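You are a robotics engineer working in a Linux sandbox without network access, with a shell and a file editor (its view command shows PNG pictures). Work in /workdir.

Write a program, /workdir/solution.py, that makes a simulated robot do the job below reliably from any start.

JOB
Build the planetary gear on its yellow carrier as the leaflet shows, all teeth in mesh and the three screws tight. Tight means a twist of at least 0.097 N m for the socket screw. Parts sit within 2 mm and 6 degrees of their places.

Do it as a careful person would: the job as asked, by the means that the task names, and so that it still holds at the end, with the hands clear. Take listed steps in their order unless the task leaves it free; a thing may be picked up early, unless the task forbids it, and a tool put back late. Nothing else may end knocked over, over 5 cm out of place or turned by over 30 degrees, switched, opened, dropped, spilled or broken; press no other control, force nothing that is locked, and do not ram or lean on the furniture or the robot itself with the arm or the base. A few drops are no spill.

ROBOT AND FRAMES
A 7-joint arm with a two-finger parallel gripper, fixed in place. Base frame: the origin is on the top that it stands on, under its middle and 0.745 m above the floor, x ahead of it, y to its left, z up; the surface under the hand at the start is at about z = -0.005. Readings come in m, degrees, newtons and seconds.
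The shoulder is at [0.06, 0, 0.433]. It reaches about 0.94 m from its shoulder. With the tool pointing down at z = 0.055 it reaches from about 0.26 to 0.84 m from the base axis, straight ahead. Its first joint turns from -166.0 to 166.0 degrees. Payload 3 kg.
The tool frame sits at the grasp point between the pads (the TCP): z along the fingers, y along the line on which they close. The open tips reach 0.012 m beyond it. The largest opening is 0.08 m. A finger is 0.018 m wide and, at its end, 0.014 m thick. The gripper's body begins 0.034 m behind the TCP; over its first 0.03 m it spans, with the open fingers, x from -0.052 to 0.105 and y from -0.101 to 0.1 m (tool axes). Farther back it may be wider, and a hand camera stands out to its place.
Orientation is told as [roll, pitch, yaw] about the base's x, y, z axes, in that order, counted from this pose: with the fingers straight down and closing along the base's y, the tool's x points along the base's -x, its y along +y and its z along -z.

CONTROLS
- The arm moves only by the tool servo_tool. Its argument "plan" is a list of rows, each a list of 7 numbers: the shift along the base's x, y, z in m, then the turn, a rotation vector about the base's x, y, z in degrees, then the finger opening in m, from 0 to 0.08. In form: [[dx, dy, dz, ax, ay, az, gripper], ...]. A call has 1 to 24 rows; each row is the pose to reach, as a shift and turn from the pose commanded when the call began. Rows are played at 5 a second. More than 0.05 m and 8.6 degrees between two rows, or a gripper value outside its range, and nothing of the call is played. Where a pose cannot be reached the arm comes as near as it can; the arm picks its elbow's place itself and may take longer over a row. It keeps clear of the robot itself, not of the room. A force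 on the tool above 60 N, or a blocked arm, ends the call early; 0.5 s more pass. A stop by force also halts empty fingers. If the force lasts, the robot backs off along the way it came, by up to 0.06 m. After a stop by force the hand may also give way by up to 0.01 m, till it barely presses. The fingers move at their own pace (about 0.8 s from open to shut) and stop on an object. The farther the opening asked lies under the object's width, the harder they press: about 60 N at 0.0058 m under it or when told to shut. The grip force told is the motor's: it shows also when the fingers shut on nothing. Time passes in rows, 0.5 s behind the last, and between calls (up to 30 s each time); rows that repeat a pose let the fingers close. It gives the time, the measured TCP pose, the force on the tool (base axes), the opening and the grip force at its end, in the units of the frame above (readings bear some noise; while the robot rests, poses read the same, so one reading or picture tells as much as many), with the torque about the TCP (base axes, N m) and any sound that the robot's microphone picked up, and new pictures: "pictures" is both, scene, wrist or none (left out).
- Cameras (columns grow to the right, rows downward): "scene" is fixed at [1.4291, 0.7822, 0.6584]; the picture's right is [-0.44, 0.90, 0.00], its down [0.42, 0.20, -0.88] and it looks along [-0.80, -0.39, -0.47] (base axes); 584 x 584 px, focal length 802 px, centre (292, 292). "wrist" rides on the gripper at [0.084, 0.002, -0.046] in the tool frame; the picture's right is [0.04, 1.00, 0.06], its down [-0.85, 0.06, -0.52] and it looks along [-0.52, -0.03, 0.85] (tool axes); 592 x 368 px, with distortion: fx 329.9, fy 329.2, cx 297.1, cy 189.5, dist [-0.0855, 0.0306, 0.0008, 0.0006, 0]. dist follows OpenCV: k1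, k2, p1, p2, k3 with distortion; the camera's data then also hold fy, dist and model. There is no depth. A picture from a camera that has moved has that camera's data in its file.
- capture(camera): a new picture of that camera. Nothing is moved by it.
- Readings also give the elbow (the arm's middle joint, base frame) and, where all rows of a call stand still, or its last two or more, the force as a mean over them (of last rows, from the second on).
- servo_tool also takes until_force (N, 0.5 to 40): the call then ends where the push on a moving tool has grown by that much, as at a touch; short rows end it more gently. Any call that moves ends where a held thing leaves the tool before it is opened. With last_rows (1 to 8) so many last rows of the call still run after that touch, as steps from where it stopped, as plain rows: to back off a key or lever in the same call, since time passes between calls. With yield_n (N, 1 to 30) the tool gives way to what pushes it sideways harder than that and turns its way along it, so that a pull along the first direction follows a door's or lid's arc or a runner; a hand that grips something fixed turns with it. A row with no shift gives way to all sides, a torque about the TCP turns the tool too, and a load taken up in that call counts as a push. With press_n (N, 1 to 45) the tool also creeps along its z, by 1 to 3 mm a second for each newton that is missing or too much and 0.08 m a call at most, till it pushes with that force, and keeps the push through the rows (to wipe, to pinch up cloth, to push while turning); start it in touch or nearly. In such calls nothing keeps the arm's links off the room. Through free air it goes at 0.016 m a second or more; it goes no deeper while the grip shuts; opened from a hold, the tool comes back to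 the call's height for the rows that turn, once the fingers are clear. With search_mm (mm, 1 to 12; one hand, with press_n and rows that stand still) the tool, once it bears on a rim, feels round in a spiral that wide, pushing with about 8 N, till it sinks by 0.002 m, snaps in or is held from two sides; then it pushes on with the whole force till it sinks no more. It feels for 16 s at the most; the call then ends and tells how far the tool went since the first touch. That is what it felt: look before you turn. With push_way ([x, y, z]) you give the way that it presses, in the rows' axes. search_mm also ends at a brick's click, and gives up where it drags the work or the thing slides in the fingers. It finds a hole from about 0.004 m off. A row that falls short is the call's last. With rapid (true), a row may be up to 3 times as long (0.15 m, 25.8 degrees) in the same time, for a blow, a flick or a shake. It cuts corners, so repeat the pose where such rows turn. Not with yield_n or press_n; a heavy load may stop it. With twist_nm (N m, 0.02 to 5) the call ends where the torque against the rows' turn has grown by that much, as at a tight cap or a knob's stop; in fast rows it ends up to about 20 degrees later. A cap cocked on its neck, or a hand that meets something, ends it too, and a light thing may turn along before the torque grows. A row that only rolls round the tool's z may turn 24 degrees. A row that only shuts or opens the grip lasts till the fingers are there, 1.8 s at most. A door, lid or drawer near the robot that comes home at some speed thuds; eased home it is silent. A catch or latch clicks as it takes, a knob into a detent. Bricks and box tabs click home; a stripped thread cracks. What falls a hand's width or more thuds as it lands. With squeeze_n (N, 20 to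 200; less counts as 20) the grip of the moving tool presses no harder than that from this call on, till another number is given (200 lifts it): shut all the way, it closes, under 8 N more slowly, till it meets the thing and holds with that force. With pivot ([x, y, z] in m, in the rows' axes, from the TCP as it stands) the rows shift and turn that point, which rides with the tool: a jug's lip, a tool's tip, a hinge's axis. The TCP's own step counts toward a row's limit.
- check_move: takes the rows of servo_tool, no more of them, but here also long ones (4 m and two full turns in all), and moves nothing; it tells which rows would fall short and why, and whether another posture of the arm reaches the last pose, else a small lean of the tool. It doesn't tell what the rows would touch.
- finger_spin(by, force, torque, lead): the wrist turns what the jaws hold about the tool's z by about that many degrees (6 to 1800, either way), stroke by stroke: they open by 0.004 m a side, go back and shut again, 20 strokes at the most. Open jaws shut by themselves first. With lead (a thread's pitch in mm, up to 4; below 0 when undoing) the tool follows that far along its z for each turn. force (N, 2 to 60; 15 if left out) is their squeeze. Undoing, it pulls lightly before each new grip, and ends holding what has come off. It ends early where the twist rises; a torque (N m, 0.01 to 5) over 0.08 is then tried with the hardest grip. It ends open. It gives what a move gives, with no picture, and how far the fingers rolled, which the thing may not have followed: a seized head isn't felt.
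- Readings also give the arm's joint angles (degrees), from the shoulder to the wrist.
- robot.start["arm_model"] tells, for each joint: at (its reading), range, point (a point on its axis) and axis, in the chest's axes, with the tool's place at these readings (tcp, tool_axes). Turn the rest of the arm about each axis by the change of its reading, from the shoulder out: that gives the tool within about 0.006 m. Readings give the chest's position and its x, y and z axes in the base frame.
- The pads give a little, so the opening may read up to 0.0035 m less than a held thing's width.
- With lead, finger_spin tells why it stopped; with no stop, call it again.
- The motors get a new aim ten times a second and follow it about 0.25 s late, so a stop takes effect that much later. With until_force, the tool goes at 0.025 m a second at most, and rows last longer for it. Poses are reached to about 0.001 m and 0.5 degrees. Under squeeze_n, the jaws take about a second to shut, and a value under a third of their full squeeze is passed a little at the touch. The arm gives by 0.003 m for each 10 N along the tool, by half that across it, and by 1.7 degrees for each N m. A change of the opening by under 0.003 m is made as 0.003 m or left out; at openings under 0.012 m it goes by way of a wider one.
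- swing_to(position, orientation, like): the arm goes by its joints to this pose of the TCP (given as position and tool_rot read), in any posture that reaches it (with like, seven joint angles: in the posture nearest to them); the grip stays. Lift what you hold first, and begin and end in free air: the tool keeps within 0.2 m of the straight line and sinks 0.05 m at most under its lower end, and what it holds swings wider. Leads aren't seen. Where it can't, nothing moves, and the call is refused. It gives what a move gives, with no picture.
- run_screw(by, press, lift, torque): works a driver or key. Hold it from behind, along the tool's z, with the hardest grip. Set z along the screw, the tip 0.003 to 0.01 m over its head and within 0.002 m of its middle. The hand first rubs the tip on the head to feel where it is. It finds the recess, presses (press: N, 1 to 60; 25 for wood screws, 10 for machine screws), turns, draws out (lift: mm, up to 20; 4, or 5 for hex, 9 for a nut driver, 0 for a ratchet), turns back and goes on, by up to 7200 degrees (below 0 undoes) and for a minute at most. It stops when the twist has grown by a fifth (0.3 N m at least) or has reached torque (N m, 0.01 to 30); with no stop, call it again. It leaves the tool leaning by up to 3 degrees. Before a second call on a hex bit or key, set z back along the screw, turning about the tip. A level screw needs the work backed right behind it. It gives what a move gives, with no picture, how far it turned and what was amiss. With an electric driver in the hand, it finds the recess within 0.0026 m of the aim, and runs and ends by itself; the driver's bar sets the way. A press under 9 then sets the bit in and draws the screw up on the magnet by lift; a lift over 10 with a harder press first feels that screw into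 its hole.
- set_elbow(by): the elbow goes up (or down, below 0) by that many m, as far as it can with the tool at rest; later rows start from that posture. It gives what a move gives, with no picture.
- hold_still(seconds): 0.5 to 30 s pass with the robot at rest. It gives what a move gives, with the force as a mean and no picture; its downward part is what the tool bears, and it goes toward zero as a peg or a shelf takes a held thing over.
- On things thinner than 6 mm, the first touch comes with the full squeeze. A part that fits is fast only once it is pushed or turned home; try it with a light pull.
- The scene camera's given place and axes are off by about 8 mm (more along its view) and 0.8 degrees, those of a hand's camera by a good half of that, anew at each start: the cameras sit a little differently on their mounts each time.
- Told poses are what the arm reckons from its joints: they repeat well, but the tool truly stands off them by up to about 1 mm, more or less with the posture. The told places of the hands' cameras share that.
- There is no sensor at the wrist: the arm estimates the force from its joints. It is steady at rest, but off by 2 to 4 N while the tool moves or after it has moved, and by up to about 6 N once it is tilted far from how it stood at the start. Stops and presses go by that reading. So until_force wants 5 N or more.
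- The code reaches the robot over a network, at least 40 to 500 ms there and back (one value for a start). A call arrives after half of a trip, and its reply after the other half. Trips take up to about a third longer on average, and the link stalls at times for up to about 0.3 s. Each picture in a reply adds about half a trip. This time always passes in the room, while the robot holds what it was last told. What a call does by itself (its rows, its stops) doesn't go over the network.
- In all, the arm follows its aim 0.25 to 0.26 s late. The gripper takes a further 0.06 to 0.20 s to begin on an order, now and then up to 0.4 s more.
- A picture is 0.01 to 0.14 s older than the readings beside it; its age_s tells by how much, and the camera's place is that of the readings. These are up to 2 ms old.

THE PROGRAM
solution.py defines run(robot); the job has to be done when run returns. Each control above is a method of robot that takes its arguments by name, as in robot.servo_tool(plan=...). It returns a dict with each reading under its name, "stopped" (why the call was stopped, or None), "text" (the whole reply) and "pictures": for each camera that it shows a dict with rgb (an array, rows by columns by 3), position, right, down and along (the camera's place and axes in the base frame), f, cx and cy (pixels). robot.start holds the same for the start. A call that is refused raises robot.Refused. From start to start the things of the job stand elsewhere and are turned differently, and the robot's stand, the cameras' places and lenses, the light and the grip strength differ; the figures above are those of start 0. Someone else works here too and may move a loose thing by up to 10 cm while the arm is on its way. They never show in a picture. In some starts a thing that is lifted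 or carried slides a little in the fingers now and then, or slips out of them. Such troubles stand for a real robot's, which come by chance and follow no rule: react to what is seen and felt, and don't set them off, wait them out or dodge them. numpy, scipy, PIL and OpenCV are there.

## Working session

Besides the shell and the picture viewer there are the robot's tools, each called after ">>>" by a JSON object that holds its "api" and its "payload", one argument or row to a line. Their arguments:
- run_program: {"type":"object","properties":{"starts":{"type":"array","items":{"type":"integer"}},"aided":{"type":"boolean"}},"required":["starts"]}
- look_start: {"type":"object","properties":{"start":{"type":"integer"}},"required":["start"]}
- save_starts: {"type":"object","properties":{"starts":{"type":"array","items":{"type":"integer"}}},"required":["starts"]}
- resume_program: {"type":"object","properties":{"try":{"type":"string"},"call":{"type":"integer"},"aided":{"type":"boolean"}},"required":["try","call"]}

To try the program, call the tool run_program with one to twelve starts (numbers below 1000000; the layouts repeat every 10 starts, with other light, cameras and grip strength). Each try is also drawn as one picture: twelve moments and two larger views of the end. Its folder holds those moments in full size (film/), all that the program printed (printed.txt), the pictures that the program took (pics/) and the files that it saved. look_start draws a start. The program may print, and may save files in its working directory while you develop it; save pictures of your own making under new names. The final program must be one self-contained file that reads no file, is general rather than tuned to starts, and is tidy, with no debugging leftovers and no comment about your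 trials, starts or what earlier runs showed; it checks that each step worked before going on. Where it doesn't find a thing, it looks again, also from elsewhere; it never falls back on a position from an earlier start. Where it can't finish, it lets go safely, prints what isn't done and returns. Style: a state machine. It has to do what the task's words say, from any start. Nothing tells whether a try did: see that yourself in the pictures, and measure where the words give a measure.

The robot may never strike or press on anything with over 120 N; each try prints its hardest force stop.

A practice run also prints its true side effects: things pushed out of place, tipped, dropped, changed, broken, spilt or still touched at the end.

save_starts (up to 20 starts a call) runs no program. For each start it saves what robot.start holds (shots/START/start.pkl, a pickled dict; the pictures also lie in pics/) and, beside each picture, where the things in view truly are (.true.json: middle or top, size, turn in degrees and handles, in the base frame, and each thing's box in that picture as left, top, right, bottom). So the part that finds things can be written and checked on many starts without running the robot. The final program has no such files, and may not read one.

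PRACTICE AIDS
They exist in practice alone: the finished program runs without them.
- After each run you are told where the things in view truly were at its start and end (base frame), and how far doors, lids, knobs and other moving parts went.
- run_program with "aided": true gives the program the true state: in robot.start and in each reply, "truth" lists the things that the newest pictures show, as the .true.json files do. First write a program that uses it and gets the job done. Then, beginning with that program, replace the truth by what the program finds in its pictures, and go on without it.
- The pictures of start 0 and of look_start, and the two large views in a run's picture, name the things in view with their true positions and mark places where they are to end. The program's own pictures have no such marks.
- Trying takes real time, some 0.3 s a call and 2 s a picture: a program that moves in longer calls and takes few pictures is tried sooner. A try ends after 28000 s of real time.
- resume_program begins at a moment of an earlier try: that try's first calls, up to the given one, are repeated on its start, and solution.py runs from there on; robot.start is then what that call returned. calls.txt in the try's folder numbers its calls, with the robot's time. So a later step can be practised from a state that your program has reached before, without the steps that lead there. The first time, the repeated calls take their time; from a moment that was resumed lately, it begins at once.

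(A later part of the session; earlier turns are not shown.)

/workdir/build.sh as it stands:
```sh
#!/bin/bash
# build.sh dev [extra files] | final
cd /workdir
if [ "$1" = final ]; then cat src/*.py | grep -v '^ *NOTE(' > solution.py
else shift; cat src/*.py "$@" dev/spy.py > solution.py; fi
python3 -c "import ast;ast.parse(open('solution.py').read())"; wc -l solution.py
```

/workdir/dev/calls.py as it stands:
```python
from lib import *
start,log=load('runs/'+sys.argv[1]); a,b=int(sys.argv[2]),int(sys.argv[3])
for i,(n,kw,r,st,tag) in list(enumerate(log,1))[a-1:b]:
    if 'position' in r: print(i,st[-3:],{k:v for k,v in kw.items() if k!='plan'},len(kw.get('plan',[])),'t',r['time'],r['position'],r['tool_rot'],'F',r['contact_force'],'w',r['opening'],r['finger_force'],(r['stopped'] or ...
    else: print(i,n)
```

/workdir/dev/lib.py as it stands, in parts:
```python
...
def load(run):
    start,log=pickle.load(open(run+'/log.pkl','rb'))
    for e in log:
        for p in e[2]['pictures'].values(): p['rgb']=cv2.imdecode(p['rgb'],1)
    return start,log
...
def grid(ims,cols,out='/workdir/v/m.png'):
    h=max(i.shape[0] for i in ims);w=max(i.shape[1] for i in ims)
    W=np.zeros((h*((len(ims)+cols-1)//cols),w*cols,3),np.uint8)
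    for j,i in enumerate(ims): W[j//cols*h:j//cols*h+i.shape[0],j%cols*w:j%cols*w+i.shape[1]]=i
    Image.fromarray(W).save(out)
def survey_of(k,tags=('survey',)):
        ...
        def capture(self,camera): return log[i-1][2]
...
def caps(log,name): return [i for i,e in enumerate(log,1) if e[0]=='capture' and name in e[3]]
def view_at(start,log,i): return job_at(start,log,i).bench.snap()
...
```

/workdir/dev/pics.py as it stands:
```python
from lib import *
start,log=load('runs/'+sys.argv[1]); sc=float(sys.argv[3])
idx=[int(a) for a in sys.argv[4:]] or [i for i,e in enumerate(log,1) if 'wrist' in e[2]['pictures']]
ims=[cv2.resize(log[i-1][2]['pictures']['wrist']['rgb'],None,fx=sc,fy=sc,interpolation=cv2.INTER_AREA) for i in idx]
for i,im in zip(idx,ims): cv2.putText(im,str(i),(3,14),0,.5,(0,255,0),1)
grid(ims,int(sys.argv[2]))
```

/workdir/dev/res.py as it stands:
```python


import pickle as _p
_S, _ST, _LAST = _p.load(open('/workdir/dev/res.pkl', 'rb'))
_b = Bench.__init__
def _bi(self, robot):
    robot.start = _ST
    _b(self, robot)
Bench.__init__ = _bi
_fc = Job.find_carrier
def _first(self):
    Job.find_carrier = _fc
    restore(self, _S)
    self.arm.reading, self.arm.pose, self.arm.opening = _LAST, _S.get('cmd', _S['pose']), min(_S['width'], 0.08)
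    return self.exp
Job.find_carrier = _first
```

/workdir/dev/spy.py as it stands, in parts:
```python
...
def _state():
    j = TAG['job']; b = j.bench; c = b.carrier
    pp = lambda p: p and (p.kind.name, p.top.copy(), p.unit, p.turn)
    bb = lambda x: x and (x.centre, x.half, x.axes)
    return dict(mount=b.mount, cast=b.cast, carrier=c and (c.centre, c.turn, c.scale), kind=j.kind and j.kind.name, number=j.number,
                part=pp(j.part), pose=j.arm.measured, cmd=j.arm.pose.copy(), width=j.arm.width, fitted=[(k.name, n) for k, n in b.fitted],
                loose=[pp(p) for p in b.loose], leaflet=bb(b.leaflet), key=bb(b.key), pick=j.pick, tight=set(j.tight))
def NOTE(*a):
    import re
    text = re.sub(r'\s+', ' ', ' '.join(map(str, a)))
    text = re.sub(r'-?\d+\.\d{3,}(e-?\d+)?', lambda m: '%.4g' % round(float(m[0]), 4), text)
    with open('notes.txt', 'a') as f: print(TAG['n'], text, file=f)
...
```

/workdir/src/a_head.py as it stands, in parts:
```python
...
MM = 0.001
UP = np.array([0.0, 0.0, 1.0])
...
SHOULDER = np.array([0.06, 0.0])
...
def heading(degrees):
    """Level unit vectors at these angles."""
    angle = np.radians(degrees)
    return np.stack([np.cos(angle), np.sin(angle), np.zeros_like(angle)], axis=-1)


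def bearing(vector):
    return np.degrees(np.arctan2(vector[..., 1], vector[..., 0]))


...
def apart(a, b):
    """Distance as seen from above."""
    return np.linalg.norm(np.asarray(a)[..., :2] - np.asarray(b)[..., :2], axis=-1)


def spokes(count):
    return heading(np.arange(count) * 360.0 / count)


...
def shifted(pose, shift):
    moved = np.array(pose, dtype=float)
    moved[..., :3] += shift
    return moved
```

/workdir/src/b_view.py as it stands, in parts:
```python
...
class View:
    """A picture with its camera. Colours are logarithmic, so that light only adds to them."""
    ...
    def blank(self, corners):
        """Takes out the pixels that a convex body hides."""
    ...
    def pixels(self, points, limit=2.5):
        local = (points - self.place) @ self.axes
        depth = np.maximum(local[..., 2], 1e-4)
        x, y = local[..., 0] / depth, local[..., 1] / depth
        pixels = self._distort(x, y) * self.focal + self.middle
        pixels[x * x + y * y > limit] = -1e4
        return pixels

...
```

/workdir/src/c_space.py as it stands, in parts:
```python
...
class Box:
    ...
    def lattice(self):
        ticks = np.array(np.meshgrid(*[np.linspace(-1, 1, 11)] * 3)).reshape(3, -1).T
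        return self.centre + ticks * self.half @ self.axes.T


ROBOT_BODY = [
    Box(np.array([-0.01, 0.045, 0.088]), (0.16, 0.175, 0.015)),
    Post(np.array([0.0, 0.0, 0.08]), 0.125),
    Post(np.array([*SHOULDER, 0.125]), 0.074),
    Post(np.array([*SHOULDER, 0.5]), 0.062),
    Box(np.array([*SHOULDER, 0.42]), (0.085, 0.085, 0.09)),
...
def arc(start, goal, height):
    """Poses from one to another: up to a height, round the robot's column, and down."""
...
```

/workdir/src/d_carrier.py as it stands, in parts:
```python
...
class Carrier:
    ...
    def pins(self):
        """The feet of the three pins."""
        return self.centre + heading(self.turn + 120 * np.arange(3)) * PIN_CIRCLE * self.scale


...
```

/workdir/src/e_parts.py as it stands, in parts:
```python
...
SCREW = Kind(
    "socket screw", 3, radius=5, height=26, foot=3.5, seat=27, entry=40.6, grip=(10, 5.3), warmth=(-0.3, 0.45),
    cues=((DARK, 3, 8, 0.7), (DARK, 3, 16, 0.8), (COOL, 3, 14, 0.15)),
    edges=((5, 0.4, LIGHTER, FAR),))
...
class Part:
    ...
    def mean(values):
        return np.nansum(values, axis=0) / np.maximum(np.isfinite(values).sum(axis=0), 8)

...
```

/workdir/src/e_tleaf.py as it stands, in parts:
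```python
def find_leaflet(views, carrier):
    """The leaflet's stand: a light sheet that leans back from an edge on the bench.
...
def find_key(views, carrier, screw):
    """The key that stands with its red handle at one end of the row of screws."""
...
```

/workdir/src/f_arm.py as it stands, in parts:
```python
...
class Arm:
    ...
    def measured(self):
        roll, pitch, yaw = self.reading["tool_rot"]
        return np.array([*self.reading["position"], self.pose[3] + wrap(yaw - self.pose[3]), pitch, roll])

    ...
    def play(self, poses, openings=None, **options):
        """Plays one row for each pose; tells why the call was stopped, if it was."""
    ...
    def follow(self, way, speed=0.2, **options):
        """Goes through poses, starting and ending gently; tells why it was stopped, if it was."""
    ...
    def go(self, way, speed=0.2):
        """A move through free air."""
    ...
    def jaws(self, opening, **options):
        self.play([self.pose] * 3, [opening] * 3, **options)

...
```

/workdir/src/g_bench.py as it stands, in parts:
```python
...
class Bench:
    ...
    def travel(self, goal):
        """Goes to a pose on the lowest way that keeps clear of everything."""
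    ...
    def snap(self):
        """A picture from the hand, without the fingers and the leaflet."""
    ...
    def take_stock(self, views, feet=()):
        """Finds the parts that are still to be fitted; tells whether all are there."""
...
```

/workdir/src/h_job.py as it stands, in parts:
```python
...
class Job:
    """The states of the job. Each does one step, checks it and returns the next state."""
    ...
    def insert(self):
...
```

View /workdir/v/m.png

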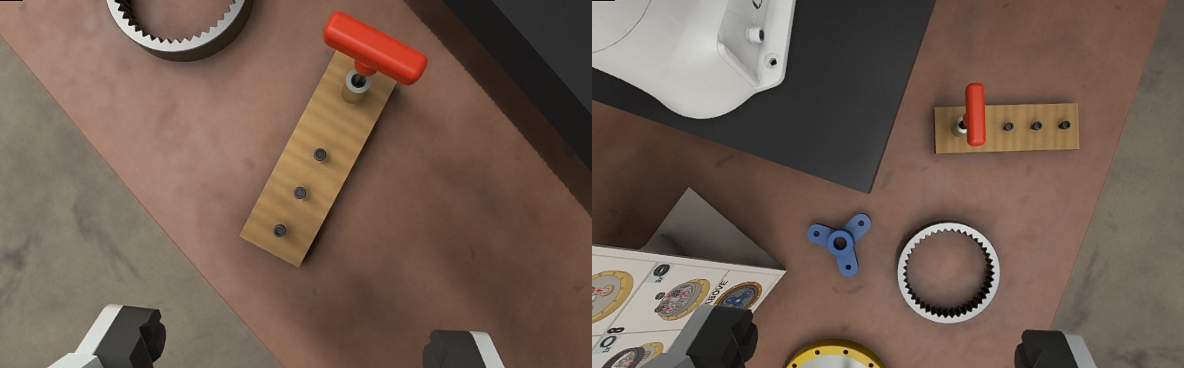

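```bash
cd /workdir; cat dev/s3.py | head -40; python3 - <<'E'
import sys,json,glob; sys.path.insert(0,'dev')
import numpy as np
for k in range(10):
    seen={}
    for f in glob.glob(f'/workdir/shots/{k}/pics/*.true.json')+glob.glob(f'/workdir/shots/{k+10}/pics/*.true.json'):
        for t in json.load(open(f))['things']:
            if 'key' in t['name'] or 'screw' in t['name']: seen[t['name'],tuple(t['centre'])]=t
    print(k,[(t['name'][:7],t['centre'],t['yaw'],t['size'] if 'key' in t['name'] else '') for t in seen.values()])
from lib import *
start,log=load('/workdir/runs/009_start0')
print([t for t in log[74][2]['truth'] if 'key' in t['name'] or 'block' in t['name'] or 'board' in t['name']])
E
```

```text
from lib import *
import time
for k in map(int,sys.argv[1:]):
    views,car,start=survey_of(k)
    t0=time.time()
    lf=Box(*pickle.load(open('dev/leaf.pkl','rb'))[k])
    for v in views:
        for b in (lf,ROBOT_BODY[0]):
            g=np.array(np.meshgrid(*[np.linspace(-1,1,9)]*3)).reshape(3,-1).T
            v.blank(b.centre+(g*b.half)@b.axes.T if b is not lf else b.centre+(g[g[:,2]==-1]*b.half)@b.axes.T)
    for kind in ORDER:
        c=np.array([*car.centre[:2],car.bench+(kind.foot+kind.height*car.scale)*MM])
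        res=search(views,kind,car.scale,c,0.5)
        T=truth(k); s=''
        for sc,p in [r for r in res if apart(r[1],car.centre)>0.08][:kind.count+2]:
            d=[apart(t['centre'],p) for t in T]; j=int(np.argmin(d))
            if T[j]['name']==kind.name and d[j]<(0.006 if kind is not KEEPER else 0.015): lab='OK'
            elif d[j]<T[j]['size'][0]/2+0.005: lab=T[j]['name'].split()[0][:3]+T[j]['name'].split()[1][:1]
            elif apart(p,car.centre)<0.08: lab='car'
            else: lab='(%.2f,%.2f)'%tuple(p[:2])
            s+=' %s:%.2f'%(lab,sc)
        print(kind.name.split()[0][:3]+kind.name.split()[1][:1]+':'+s.replace('OK:0','').replace(':0',''),end=' | ')
    print(round(time.time()-t0))
0 []
1 []
2 []
3 []
4 []
5 []
6 []
7 []
8 []
9 []
[]
```

```bash
cd /workdir; cat > dev/k1.py <<'E'
from lib import *
out={}
for k in range(10):
    views,car,start=survey_of(k or 10)
    class R: pass
    R.start=start
    j=Job(R()); b=j.bench; b.carrier=car
    b.leaflet=find_leaflet(views,car)
    for v in views:
        v.blank(b.leaflet.lattice()); v.blank(ROBOT_BODY[0].lattice())
    globals()['NOTE']=lambda *a:0; import lib; lib.NOTE=lambda *a:0
    ok=b.take_stock(views)
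    sc=[p.top for p in b.loose if p.kind is SCREW]
    b.key=find_key(views,car,sc[0])
    out[k]=(lib._state(),{a:c for a,c in start.items()})
    print(k,ok,np.array(sc)[:,:2].round(3).tolist(),b.key and (b.key.centre.round(3),round(apart(b.key.centre,SHOULDER),3),np.round(b.key.half,3),bearing(b.key.axes[:,0]).round()))
pickle.dump(out,open('/workdir/dev/layouts.pkl','wb'))
E
cd dev; time python3 k1.py
```

```text
0 True [[0.018, 0.352], [0.005, 0.386], [-0.007, 0.42]] (array([ 0.031,  0.296, -0.005]), 0.297, array([0.04 , 0.018, 0.12 ]), 7.0)
1 True [[0.491, -0.688], [0.509, -0.658], [0.474, -0.719]] (array([ 0.541, -0.607, -0.004]), 0.775, array([0.012, 0.037, 0.12 ]), 60.0)
2 True [[0.428, 0.752], [0.358, 0.757], [0.393, 0.753]] (array([ 0.3  ,  0.767, -0.009]), 0.804, array([0.036, 0.013, 0.12 ]), 79.0)
3 True [[0.887, 0.139], [0.887, 0.171], [0.887, 0.107]] (array([ 1.082,  0.106, -0.004]), 1.028, array([0.063, 0.009, 0.12 ]), 90.0)
4 False [[0.633, 0.585], [0.661, 0.568], [0.687, 0.551]] (array([ 0.587,  0.611, -0.003]), 0.807, array([0.031, 0.011, 0.12 ]), 56.0)
5 True [[0.874, -0.117], [0.882, -0.086], [0.888, -0.055]] (array([ 0.9  , -0.002, -0.005]), 0.84, array([0.014, 0.034, 0.12 ]), 79.0)
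6 True [[0.801, 0.322], [0.752, 0.363], [0.777, 0.343]] (array([ 0.711,  0.399, -0.006]), 0.763, array([0.032, 0.011, 0.12 ]), 48.0)
7 True [[0.005, 0.307], [-0.0, 0.375], [0.002, 0.342]] (array([ 0.006,  0.247, -0.007]), 0.253, array([0.036, 0.013, 0.12 ]), 5.0)
8 True [[0.692, 0.43], [0.663, 0.445], [0.722, 0.415]] (array([ 0.82 ,  0.58 , -0.008]), 0.956, array([0.028, 0.046, 0.12 ]), 52.0)
9 True [[0.661, 0.583], [0.635, 0.601], [0.686, 0.564]] (array([ 0.591,  0.632, -0.002]), 0.826, array([0.031, 0.011, 0.12 ]), 54.0)
real	2m53.755s
user	3m3.702s
sys	0m10.691s
```

```bash
cd /workdir; cat > dev/exp.py <<'E'


def exp(self):
    arm, bench = self.arm, self.bench
    def turned(pose, angles): return pose + np.outer(angles, [0, 0, 0, 1, 0, 0])
    def tr():
        r = self.robot.capture(camera='scene')
        return [t['yaw'] for t in r['truth'] if t['name'][:8] in ('planet c', 'socket s', 'hex key') and t['centre'][0] > .42]
    def tq(n, s=0.5): return [self.robot.hold_still(seconds=s)['wrist_torque'][2] for _ in range(n)]
    bench.key = None
    pick = np.array([0.037, 0.293, 0.112, 21, 0, 0])
    arm.opening = 0.04
    bench.travel(shifted(pick, UP * 0.08)); bench.snap()
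    arm.follow([pick], 0.025, until_force=7)
    arm.jaws(0, squeeze_n=200); bench.snap()
    NOTE('key', arm.width, arm.measured)
    arm.go([shifted(pick, UP * 0.11)], 0.06); bench.snap()
    head = bench.carrier.pins()[0]
    stand = np.array([*head[:2], 0.19, 40, 0, 0])
    arm.go(arc(arm.pose, stand, 0.222), 0.12); bench.snap()
    s = arm.follow([shifted(stand, -UP * 0.025)], 0.02, until_force=6)
    NOTE('touch', bool(s), arm.measured, tr()); bench.snap()
    arm.play([arm.pose] * 2, press_n=6, search_mm=3); arm.pose = arm.measured
    NOTE('search', arm.reading['stopped'], arm.measured, tr()); bench.snap()
    stand = arm.pose
    for a in (10, 20, 30, 40, 50, 60, 50, 40, 35, 30, 25, 20, 15, 10, 5, 0, -5, -10, -15, -20, -25, -30, -35):
        arm.play(turned(stand, [a, a]))
        NOTE('turn', a, arm.reading['wrist_torque'][2], tq(1), round(arm.measured[3] - arm.pose[3], 1), tr())
Job.exp = exp
E
./build.sh dev dev/res.py dev/exp.py
```

```text
1442 solution.py
```

>>> {"api": "resume_program", "payload": {
  "try": "009_start0",
  "call": 619,
  "aided": true
}}

```text
start 0: the program ran to its end; ended at 1027 s after 85 calls; force stops 0; side effects: us gear key is still touched; picture: runs/015_start0/film.png
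truly, at the start (base frame, m): thrust washer middle [0.55, 0.44, 0.015], turned 29.0 degrees; thrust washer middle [0.555, 0.387, 0.015], turned -167.0 degrees; thrust washer middle [0.56, 0.333, 0.015], turned 165.0 degrees; needle bearing middle [0.615, 0.455, 0.014], turned 150.0 degrees; needle bearing middle [0.617, 0.409, 0.014], turned 81.0 degrees; needle bearing middle [0.624, 0.326, 0.014], turned -177.0 degrees; planet gear middle [0.661, 0.454, 0.014], turned -62.0 degrees; planet gear middle [0.68, 0.4, 0.014], turned -21.0 degrees; planet gear middle [0.667, 0.338, 0.014], turned 127.0 degrees; spacer collar middle [0.736, 0.46, 0.017], turned -174.0 degrees; spacer collar middle [0.742, 0.406, 0.017], turned -89.0 degrees; spacer collar middle [0.747, 0.353, 0.017], turned 156.0 degrees; thrust button middle [0.577, 0.196, -0.001], turned -170.0 degrees; sun gear middle [0.663, 0.203, 0.028], turned 165.0 degrees; ring gear middle [0.216, 0.34, 0.008], turned -161.0 degrees; keeper plate middle [0.226, 0.187, 0.007], turned -178.0 degrees
truly, at the end (base frame, m): planet gear middle [0.46, 0.285, 0.031], turned -46.0 degrees; planet gear middle [0.45, 0.225, 0.031], turned -69.0 degrees; planet gear middle [0.402, 0.264, 0.031], turned 169.0 degrees; spacer collar middle [0.45, 0.225, 0.046], turned -70.0 degrees; spacer collar middle [0.402, 0.264, 0.046], turned -93.0 degrees; spacer collar middle [0.46, 0.286, 0.046], turned 145.0 degrees; sun gear middle [0.437, 0.258, 0.053], turned 171.0 degrees; ring gear middle [0.438, 0.258, 0.029], turned 175.0 degrees; keeper plate middle [0.44, 0.25, 0.062], turned -159.0 degrees; socket screw middle [0.459, 0.286, 0.055], turned -49.0 degrees; socket screw middle [0.401, 0.264, 0.061], turned 141.0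 degrees; socket screw middle [0.015, 0.35, 0.015], turned 59.0 degrees; hex key middle [0.46, 0.289, 0.12], turned -174.0 degrees; planet carrier middle [0.437, 0.258, 0.025], turned -159.0 degrees; gear parts board middle [0.649, 0.397, 0.005], turned -174.0 degrees; leaflet middle [0.445, -0.02, 0.121], turned 159.0 degrees
```

```bash
cd /workdir; grep -v '! ' runs/015_start0/notes.txt | cut -c1-200; python3 dev/pics.py 015_start0 3 0.7
```

```text
6 key 0.0165 [ 0.0371 0.2927 0.1128 21.1 0.4 -0.2 ]
12 touch True [ 0.4592 0.2856 0.1755 40.3 0.3 -0.3 ] [-20.0, -140.0, -159.0]
15 search stopped in row 2: it sank and bears again, or is held from two sides; the commanded pose is now the measured one [ 0.4578 0.2916 0.1714 39.9 1.5 -1.1 ] [-20.0, -140.0, -159.0]
19 turn 10 -0.14 [-0.12] -0.5 [-14.0, -131.0, -159.0]
22 turn 20 -0.07 [-0.04] -0.3 [-3.0, -120.0, -159.0]
25 turn 30 -0.13 [-0.09] -0.1 [7.0, -110.0, -159.0]
28 turn 40 0.08 [0.08] 0.0 [18.0, -100.0, -159.0]
31 turn 50 0.03 [0.05] -0.2 [28.0, -90.0, -159.0]
34 turn 60 0.06 [0.06] -0.2 [38.0, -80.0, -159.0]
37 turn 50 0.11 [0.08] 0.0 [30.0, -90.0, -159.0]
40 turn 40 0.14 [0.14] 0.4 [22.0, -100.0, -159.0]
43 turn 35 0.08 [0.06] 0.2 [18.0, -105.0, -159.0]
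46 turn 30 0.11 [0.09] 0.4 [13.0, -110.0, -159.0]
49 turn 25 0.09 [0.05] 0.1 [8.0, -115.0, -159.0]
52 turn 20 0.14 [0.11] 0.3 [3.0, -120.0, -159.0]
55 turn 15 0.2 [0.12] 0.5 [-1.0, -125.0, -159.0]
58 turn 10 0.37 [0.35] 0.4 [-6.0, -130.0, -159.0]
61 turn 5 0.23 [0.2] 0.6 [-11.0, -134.0, -159.0]
64 turn 0 0.37 [0.35] 0.4 [-16.0, -140.0, -159.0]
67 turn -5 0.6 [0.57] 0.6 [-21.0, -144.0, -159.0]
70 turn -10 0.62 [0.61] 0.6 [-25.0, -149.0, -159.0]
73 turn -15 0.77 [0.75] 0.9 [-30.0, -154.0, -159.0]
76 turn -20 0.73 [0.7] 0.9 [-35.0, -159.0, -159.0]
79 turn -25 0.76 [0.73] 1.2 [-39.0, -164.0, -159.0]
82 turn -30 0.8 [0.8] 1.2 [-44.0, -169.0, -159.0]
85 turn -35 0.82 [0.73] 1.2 [-49.0, -174.0, -159.0]
85 cpu 1
```

View /workdir/v/m.png

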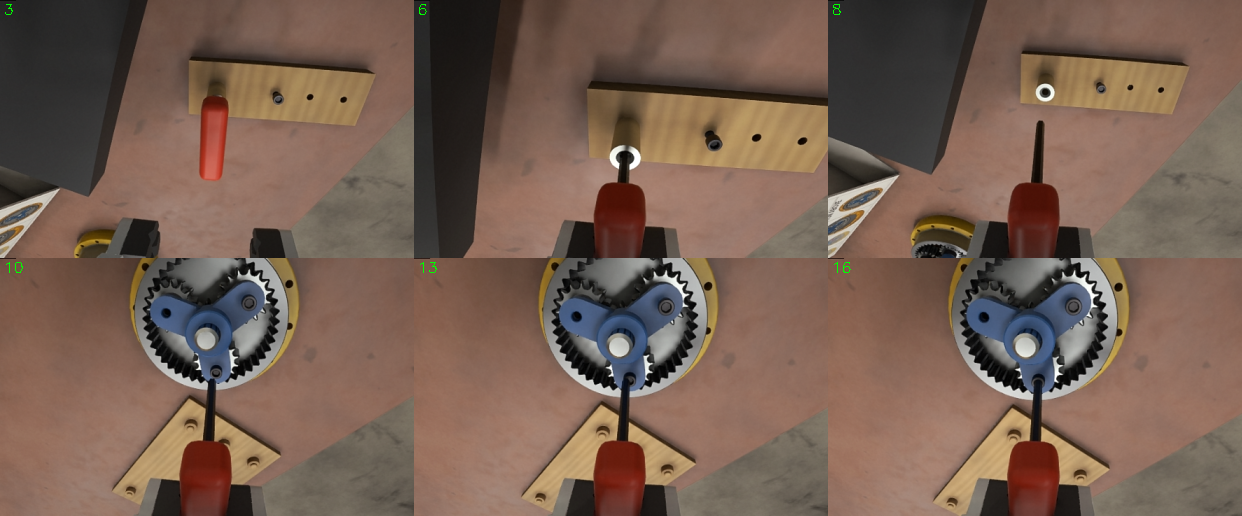

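```bash
cd /workdir; grep -n "TROUBLE\|slip\|left the\|leaves" runs/00[789]*/notes.txt | cut -c1-220; n=$(grep -m1 "grasped" runs/007_start0/notes.txt | cut -d' ' -f1); python3 dev/calls.py 007_start0 $((n-1)) $((n+3)) | cut -c1-230; n=$(grep -m1 "grasped" runs/009_start0/notes.txt | cut -d' ' -f1); python3 dev/calls.py 009_start0 $((n)) $((n+2)) | cut -c1-230; python3 - <<'E'
import pickle
s=pickle.load(open('/workdir/shots/8/start.pkl','rb')); print(s['arm_model'])
E
```

```text
runs/007_start0/notes.txt:51:89    ! servo_tool ['grasp', 'go', 'follow', 'play'] stopped in row 3: the held thing left the tool; the commanded pose is now the measured one None None
runs/007_start0/notes.txt:63:<run_path>.Trouble: a move was stopped (stopped in row 3: the held thing left the tool; the commanded pose is now the measured one)
runs/008_start0/notes.txt:101:196 TROUBLE the needle bearing is not where it was
runs/008_start0/notes.txt:175:290 TROUBLE the planet gear is not where it was
runs/008_start0/notes.txt:229:380 TROUBLE the planet gear is not where it was
runs/008_start0/notes.txt:268:444 TROUBLE the sun gear is not where it was
runs/008_start0/notes.txt:295:488 TROUBLE the sun gear is not where it was
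runs/008_start0/notes.txt:322:532 TROUBLE the sun gear is not where it was
runs/008_start8/notes.txt:47:69 TROUBLE no way to grip a thrust button is found
runs/008_start8/notes.txt:93:113 TROUBLE no way to grip a thrust button is found
runs/008_start8/notes.txt:139:157 TROUBLE no way to grip a thrust button is found
runs/009_start0/notes.txt:517:634 ! run stopped in row 9: the held thing left the tool; the commanded pose is {}
runs/009_start8/notes.txt:97:76 TROUBLE a move was stopped (stopped in row 5: the force on the tool passed its limit at 60 N (the readings are from after the stop); the commanded pose is now the measured one)
runs/009_start8/notes.txt:555:380 TROUBLE a move fell short
86 ['grasp', 'settle', 'play'] {} 1 t 142.1 [0.5768, 0.1958, 0.0092] [-0.1, 0.2, 138.3] F [-0.4, -0.7, -0.5] w 0.0284 0.0 
87 ['grasp', 'jaws', 'play'] {'squeeze_n': 40} 3 t 143.8 [0.5766, 0.1962, 0.0092] [-0.1, 0.2, 138.2] F [-0.6, -0.9, -0.9] w 0.0194 35.0 
88 ['go', 'follow', 'play'] {} 4 t 145.2 [0.5766, 0.1967, 0.0245] [-0.1, 0.2, 138.3] F [0.6, -1.5, -1.5] w 0.0194 34.7 
89 ['go', 'follow', 'play'] {} 3 t 146.4 [0.5768, 0.196, 0.0648] [-0.1, 0.1, 138.3] F [-0.7, -2.3, -1.8] w 0.0016 0.1 stopped in row 3: the held thing left the tool; th
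84 ['grasp', 'jaws', 'play'] {'squeeze_n': 40} 3 t 146.6 [0.5768, 0.1963, 0.0099] [-0.1, -0.2, 138.1] F [-0.6, 0.7, 0.5] w 0.0194 35.5 
85 ['go', 'follow', 'play'] {} 5 t 148.3 [0.577, 0.1967, 0.0261] [-0.1, -0.2, 138.1] F [-0.7, -1.5, -2.4] w 0.0194 34.8 
86 ['go', 'follow', 'play'] {} 4 t 149.8 [0.5765, 0.1966, 0.066] [-0.1, -0.2, 138.1] F [0.6, -0.9, -1.0] w 0.0194 35.4 
{'at': [-28.97, -12.54, -0.58, 154.42, -0.22, 38.16, -29.4], 'range': [[-164.0, 164.0], [-99.0, 99.0], [-164.0, 164.0], [6.0, 174.0], [-164.0, 164.0], [-33.0, 179.0], [-209.0, 119.0]], 'point': [[0.06, 0.0, 0.0], [0.06, 0.0, 0.0], [0.0, 0.0332, 0.3085], [0.07, -0.0065, 0.3264], [0.333, -0.1549, 0.0753], [0.333, -0.1549, 0.0753], [0.4096, -0.198, -0.0318]], 'axis': [[0.0, 0.0, 1.0], [0.4843, 0.8749, 0.0], [-0.19, 0.1052, 0.9761], [0.493, 0.87, 0.0022], [0.538, -0.3028, -0.7867], [0.4903, 0.8715, -0.0002], [-0.0006, 0.0002, -1.0]], 'slides': [False, False, False, False, False, False, False], 'tcp': [0.4096, -0.198, -0.1318], 'tool_axes': [[-1.0, -0.0006, 0.0006], [-0.0006, 1.0, 0.0002], [-0.0006, 0.0002, -1.0]]}
```

```bash
cd /workdir; python3 dev/calls.py 009_start8 73 77 | cut -c1-230; python3 - <<'E'
import sys; sys.path.insert(0,'dev')
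from lib import *
start,log=load('/workdir/runs/009_start8')
print(np.round(log[75][1]['plan'],4)); print(log[75][2]['wrist_torque'], log[75][2].get('mean force'))
s=log[74][4]; print(s['leaflet'], s['part'], s['pick'])
print([(p[0][:5],p[1].round(3)) for p in s['loose'] if apart(p[1],s['part'][1])<0.16])
print([t for t in log[74][2]['truth'] if 'button' in t['name']])
E
grep "^7[4-6] " runs/009_start8/notes.txt | cut -c1-200; python3 dev/pics.py 009_start8 2 1 73 75
```

```text
73 check_move
74 ['go', 'follow', 'play'] {} 4 t 143.6 [0.3008, 0.0409, 0.0736] [0.0, 5.9, 6.1] F [-0.3, 1.6, -0.5] w 0.08 0.0 
75 capture
76 ['go', 'follow', 'play'] {} 5 t 146.7 [0.2952, 0.042, 0.0188] [0.2, 6.0, 6.1] F [-0.5, -0.8, 2.2] w 0.0264 0.0 stopped in row 5: the force on the tool passed its
77 ['recover', 'jaws', 'play'] {} 3 t 148.3 [0.2951, 0.042, 0.0188] [0.1, 6.0, 6.1] F [-0.5, -0.2, 1.3] w 0.0325 0.0 
[[-0.0011  0.0004 -0.0101  0.      0.     -0.      0.0262]
 [-0.0032  0.0008 -0.0285  0.      0.     -0.      0.0262]
 [-0.0057  0.0005 -0.0468  0.      0.     -0.      0.0262]
 [-0.007   0.0004 -0.0568  0.      0.     -0.      0.0262]
 [-0.007   0.0004 -0.0568  0.      0.     -0.      0.0262]]
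[0.14, -0.07, 0.03] None
(array([0.2514, 0.4227, 0.0925]), array([0.214 , 0.1615, 0.0775]), array([[ 0.5875, -0.3985, -0.7043],
       [ 0.8092,  0.2893,  0.5113],
       [ 0.    ,  0.8704, -0.4924]])) ('thrust button', array([ 0.2929,  0.0398, -0.0007]), 0.0009605061334993688, 0.0) [0.2941 0.0399 0.0074 6.     6.     0.    ]
[('thrus', array([ 0.293,  0.04 , -0.001])), ('thrus', array([ 0.385, -0.031,  0.013])), ('needl', array([ 0.34 , -0.073,  0.02 ])), ('sun g', array([0.248, 0.112, 0.052]))]
[{'name': 'thrust button', 'centre': [0.293, 0.041, -0.004], 'size': [0.019, 0.019, 0.008], 'yaw': 55.0, 'tilt': 0, 'foot_top_z': [-0.008, -0.001]}]
75 ! run {'taken': ''}
75 measure thrust button [ 0.2928 0.0408 -0.0009] moved [-0.077 1.091 -0.2114] bias [0.0697] support 0.88
75  turn 0.0 1.0
75 replan 4.413 Hold(pitch=6, twist=0) [0.294 0.041 0.0072 6. 6. 0. ]
76 ! go stopped in row 5: the force on the tool passed its limit at 60 N (the {'stops so far': '1, the hardest at 60 N'}
76 TROUBLE a move was stopped (stopped in row 5: the force on the tool passed its limit at 60 N (the readings are from after the stop); the commanded pose is now the measured one)Traceback (most recent call last):
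  File "/workdir/dev/pics.py", line 4, in <module>
    ims=[cv2.resize(log[i-1][2]['pictures']['wrist']['rgb'],None,fx=sc,fy=sc,interpolation=cv2.INTER_AREA) for i in idx]
                    ~~~~~~~~~~~~~~~~~~~~~~~^^^^^^^^^
KeyError: 'wrist'
```

View /workdir/v/m.png

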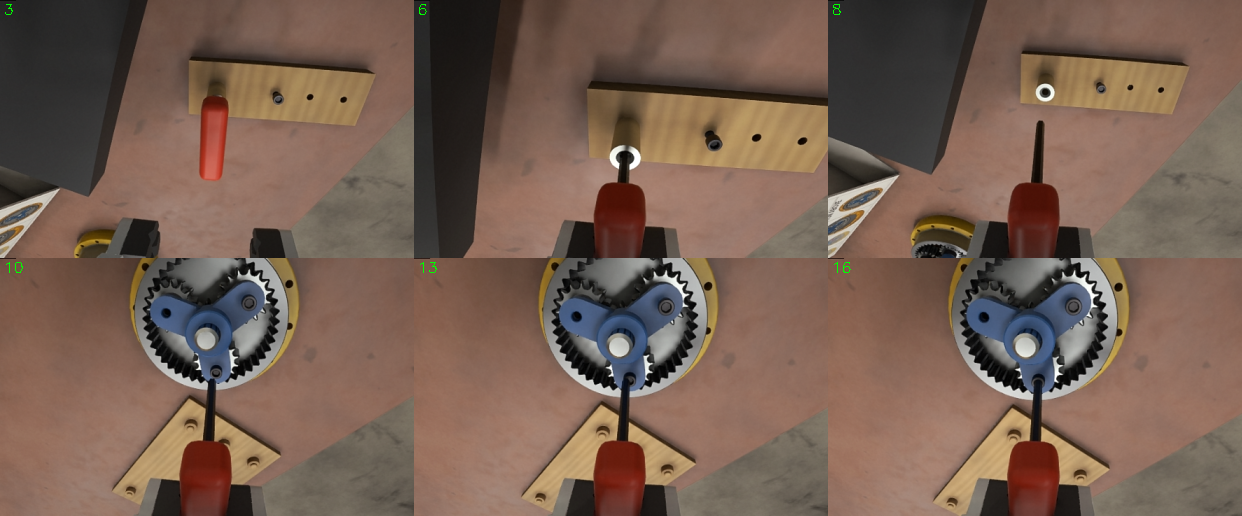

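```bash
cd /workdir; python3 - <<'E'
import sys; sys.path.insert(0,'dev')
from lib import *
start,log=load('/workdir/runs/009_start8')
last={}
for i,e in enumerate(log[:135],1):
    for t in e[2].get('truth',[]):
        if t['name'] in('sun gear','thrust button','leaflet') and last.get(t['name'])!=(t['centre'],t['yaw']): print(i,t); last[t['name']]=(t['centre'],t['yaw'])
E
grep "replan" runs/009_start8/notes.txt | head -3; python3 dev/pics.py 009_start8 2 1 72 75
```

```text
1 {'name': 'thrust button', 'centre': [0.293, 0.041, -0.004], 'size': [0.019, 0.019, 0.008], 'yaw': 55.0, 'tilt': 0, 'foot_top_z': [-0.008, -0.001]}
1 {'name': 'sun gear', 'centre': [0.248, 0.112, 0.022], 'size': [0.033, 0.033, 0.06], 'yaw': 17.0, 'tilt': 0, 'foot_top_z': [-0.008, 0.052]}
71 {'name': 'sun gear', 'centre': [0.304, 0.11, 0.022], 'size': [0.033, 0.033, 0.06], 'yaw': 19.0, 'tilt': 0, 'foot_top_z': [-0.008, 0.052]}
129 {'name': 'thrust button', 'centre': [0.294, 0.041, -0.004], 'size': [0.019, 0.019, 0.008], 'yaw': 55.0, 'tilt': 0, 'foot_top_z': [-0.008, -0.001]}
130 {'name': 'thrust button', 'centre': [0.293, 0.041, 0.012], 'size': [0.019, 0.019, 0.008], 'yaw': 55.0, 'tilt': 0, 'foot_top_z': [0.008, 0.016]}
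131 {'name': 'thrust button', 'centre': [0.297, 0.043, 0.051], 'size': [0.019, 0.019, 0.008], 'yaw': 55.0, 'tilt': 0, 'foot_top_z': [0.047, 0.055]}
133 {'name': 'thrust button', 'centre': [0.459, 0.095, 0.127], 'size': [0.019, 0.019, 0.008], 'yaw': 46.0, 'tilt': 0, 'foot_top_z': [0.123, 0.131]}
75 replan 4.413 Hold(pitch=6, twist=0) [0.294 0.041 0.0072 6. 6. 0. ]
126 replan 4.537 Hold(pitch=6, twist=0) [ 0.294 0.0415 0.0067 30. 6. 0. ]
149 replan 1.324 Hold(pitch=0, twist=0) [ 0.4844 -0.0937 0.02 12. 0. 0. ]
```

View /workdir/shots/8/pics/000_scene.png

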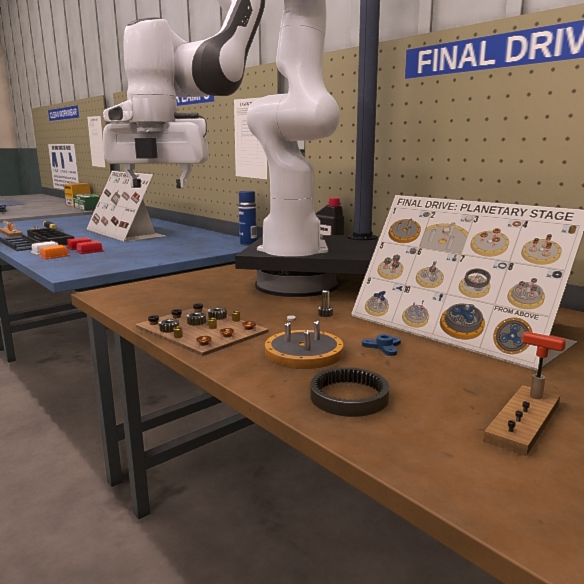

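```bash
cd /workdir; python3 - <<'E'
import sys; sys.path.insert(0,'dev')
from lib import *
start,log=load('/workdir/runs/009_start8')
for i in range(62,73):
    e=log[i-1]
    print(i,e[0],e[3][1:3],e[2].get('position'),[t['centre'] for t in e[2].get('truth',[]) if t['name']=='sun gear'])
start,log=load('/workdir/runs/009_start0')
idx=caps(log,'carry'); seen=set(); sel=[]
for i in idx:
    if log[i-1][4]['kind'] not in seen: seen.add(log[i-1][4]['kind']); sel.append(i)
print(sel)
grid([cv2.resize(log[i-1][2]['pictures']['wrist']['rgb'],None,fx=.75,fy=.75,interpolation=cv2.INTER_AREA) for i in sel],3)
E
```

```text
62 servo_tool ['find_parts', 'look_down_at'] [0.3861, -0.0979, 0.2067] [[0.248, 0.112, 0.022]]
63 capture ['find_parts', 'look_down_at'] None [[0.248, 0.112, 0.022]]
64 check_move ['find_parts', 'look_down_at'] None [[0.248, 0.112, 0.022]]
65 servo_tool ['find_parts', 'look_down_at'] [0.4369, -0.1491, 0.2063] [[0.248, 0.112, 0.022]]
66 capture ['find_parts', 'look_down_at'] None [[0.248, 0.112, 0.022]]
67 check_move ['find_parts', 'look_down_at'] None [[0.248, 0.112, 0.022]]
68 servo_tool ['find_parts', 'look_down_at'] [0.6658, 0.4692, 0.2074] [[0.248, 0.112, 0.022]]
69 capture ['find_parts', 'look_down_at'] None [[0.248, 0.112, 0.022]]
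70 check_move ['look_at_part', 'travel'] None [[0.248, 0.112, 0.022]]
71 servo_tool ['look_at_part', 'travel'] [0.2973, 0.0878, 0.0854] [[0.304, 0.11, 0.022]]
72 capture ['look_at_part', 'snap'] None [[0.304, 0.11, 0.022]]
[89, 112, 181, 250, 320, 343, 366, 453, 476]
```

View /workdir/v/m.png

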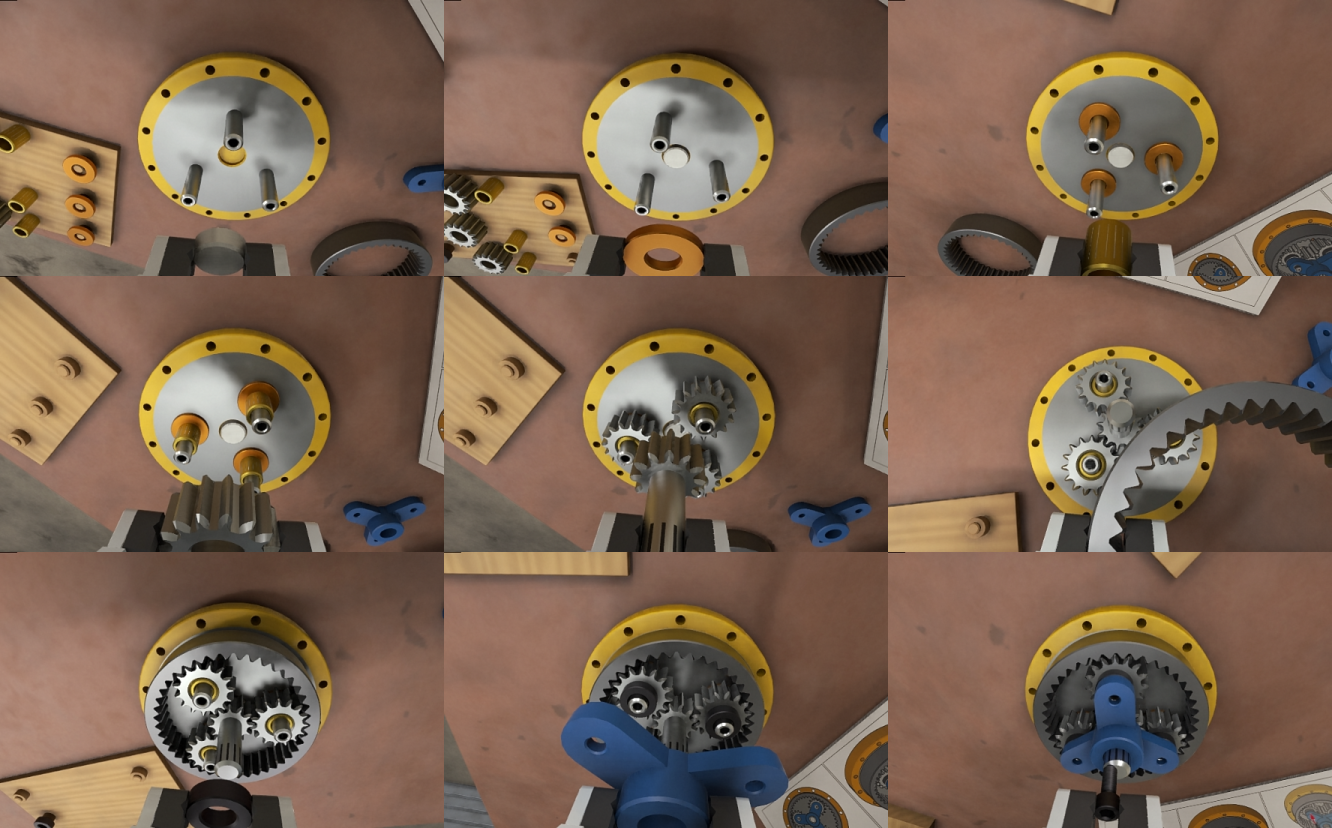

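```bash
cd /workdir; python3 - <<'E'
import sys; sys.path.insert(0,'dev')
from lib import *
ims=[]
def draw(v,rgb,foot,u,turn):
    im=cv2.resize(rgb,None,fx=3,fy=3,interpolation=cv2.INTER_CUBIC)
    pts=[foot+UP*h*u+spokes(16)*r*u for h,r in((19,8),(48,8),(88,6))]
    ax=np.column_stack([heading(turn),heading(turn+90),UP])
    pts.append(foot+UP*110*u+(np.array(np.meshgrid(*[(-1,1)]*3)).reshape(3,-1).T*(30,8.5,8.5)*u)@ax.T)
    P=v.pixels(np.vstack(pts))
    for p in P: cv2.circle(im,tuple(((p+.5)*3).astype(int).tolist()),2,(0,255,255),-1)
    c=(P.mean(0)*3).astype(int); x0=max(0,c[0]-200);y0=max(0,c[1]-220)
    return im[y0:y0+440,x0:x0+400]
foot=np.array([0.037,0.293,-0.005])
start,log=load('/workdir/runs/009_start0')
for i in (75,12): ims.append(draw(view_at(start,log,i) if i>20 else View(log[i-1][2]['pictures']['wrist']),log[i-1][2]['pictures']['wrist']['rgb'],foot,1.05*MM,21))
start,log=load('/workdir/runs/015_start0')
ims.append(draw(view_at(start,log,3),log[2][2]['pictures']['wrist']['rgb'],foot,1.05*MM,21))
grid(ims,3)
E
```

```text
(no output)
```

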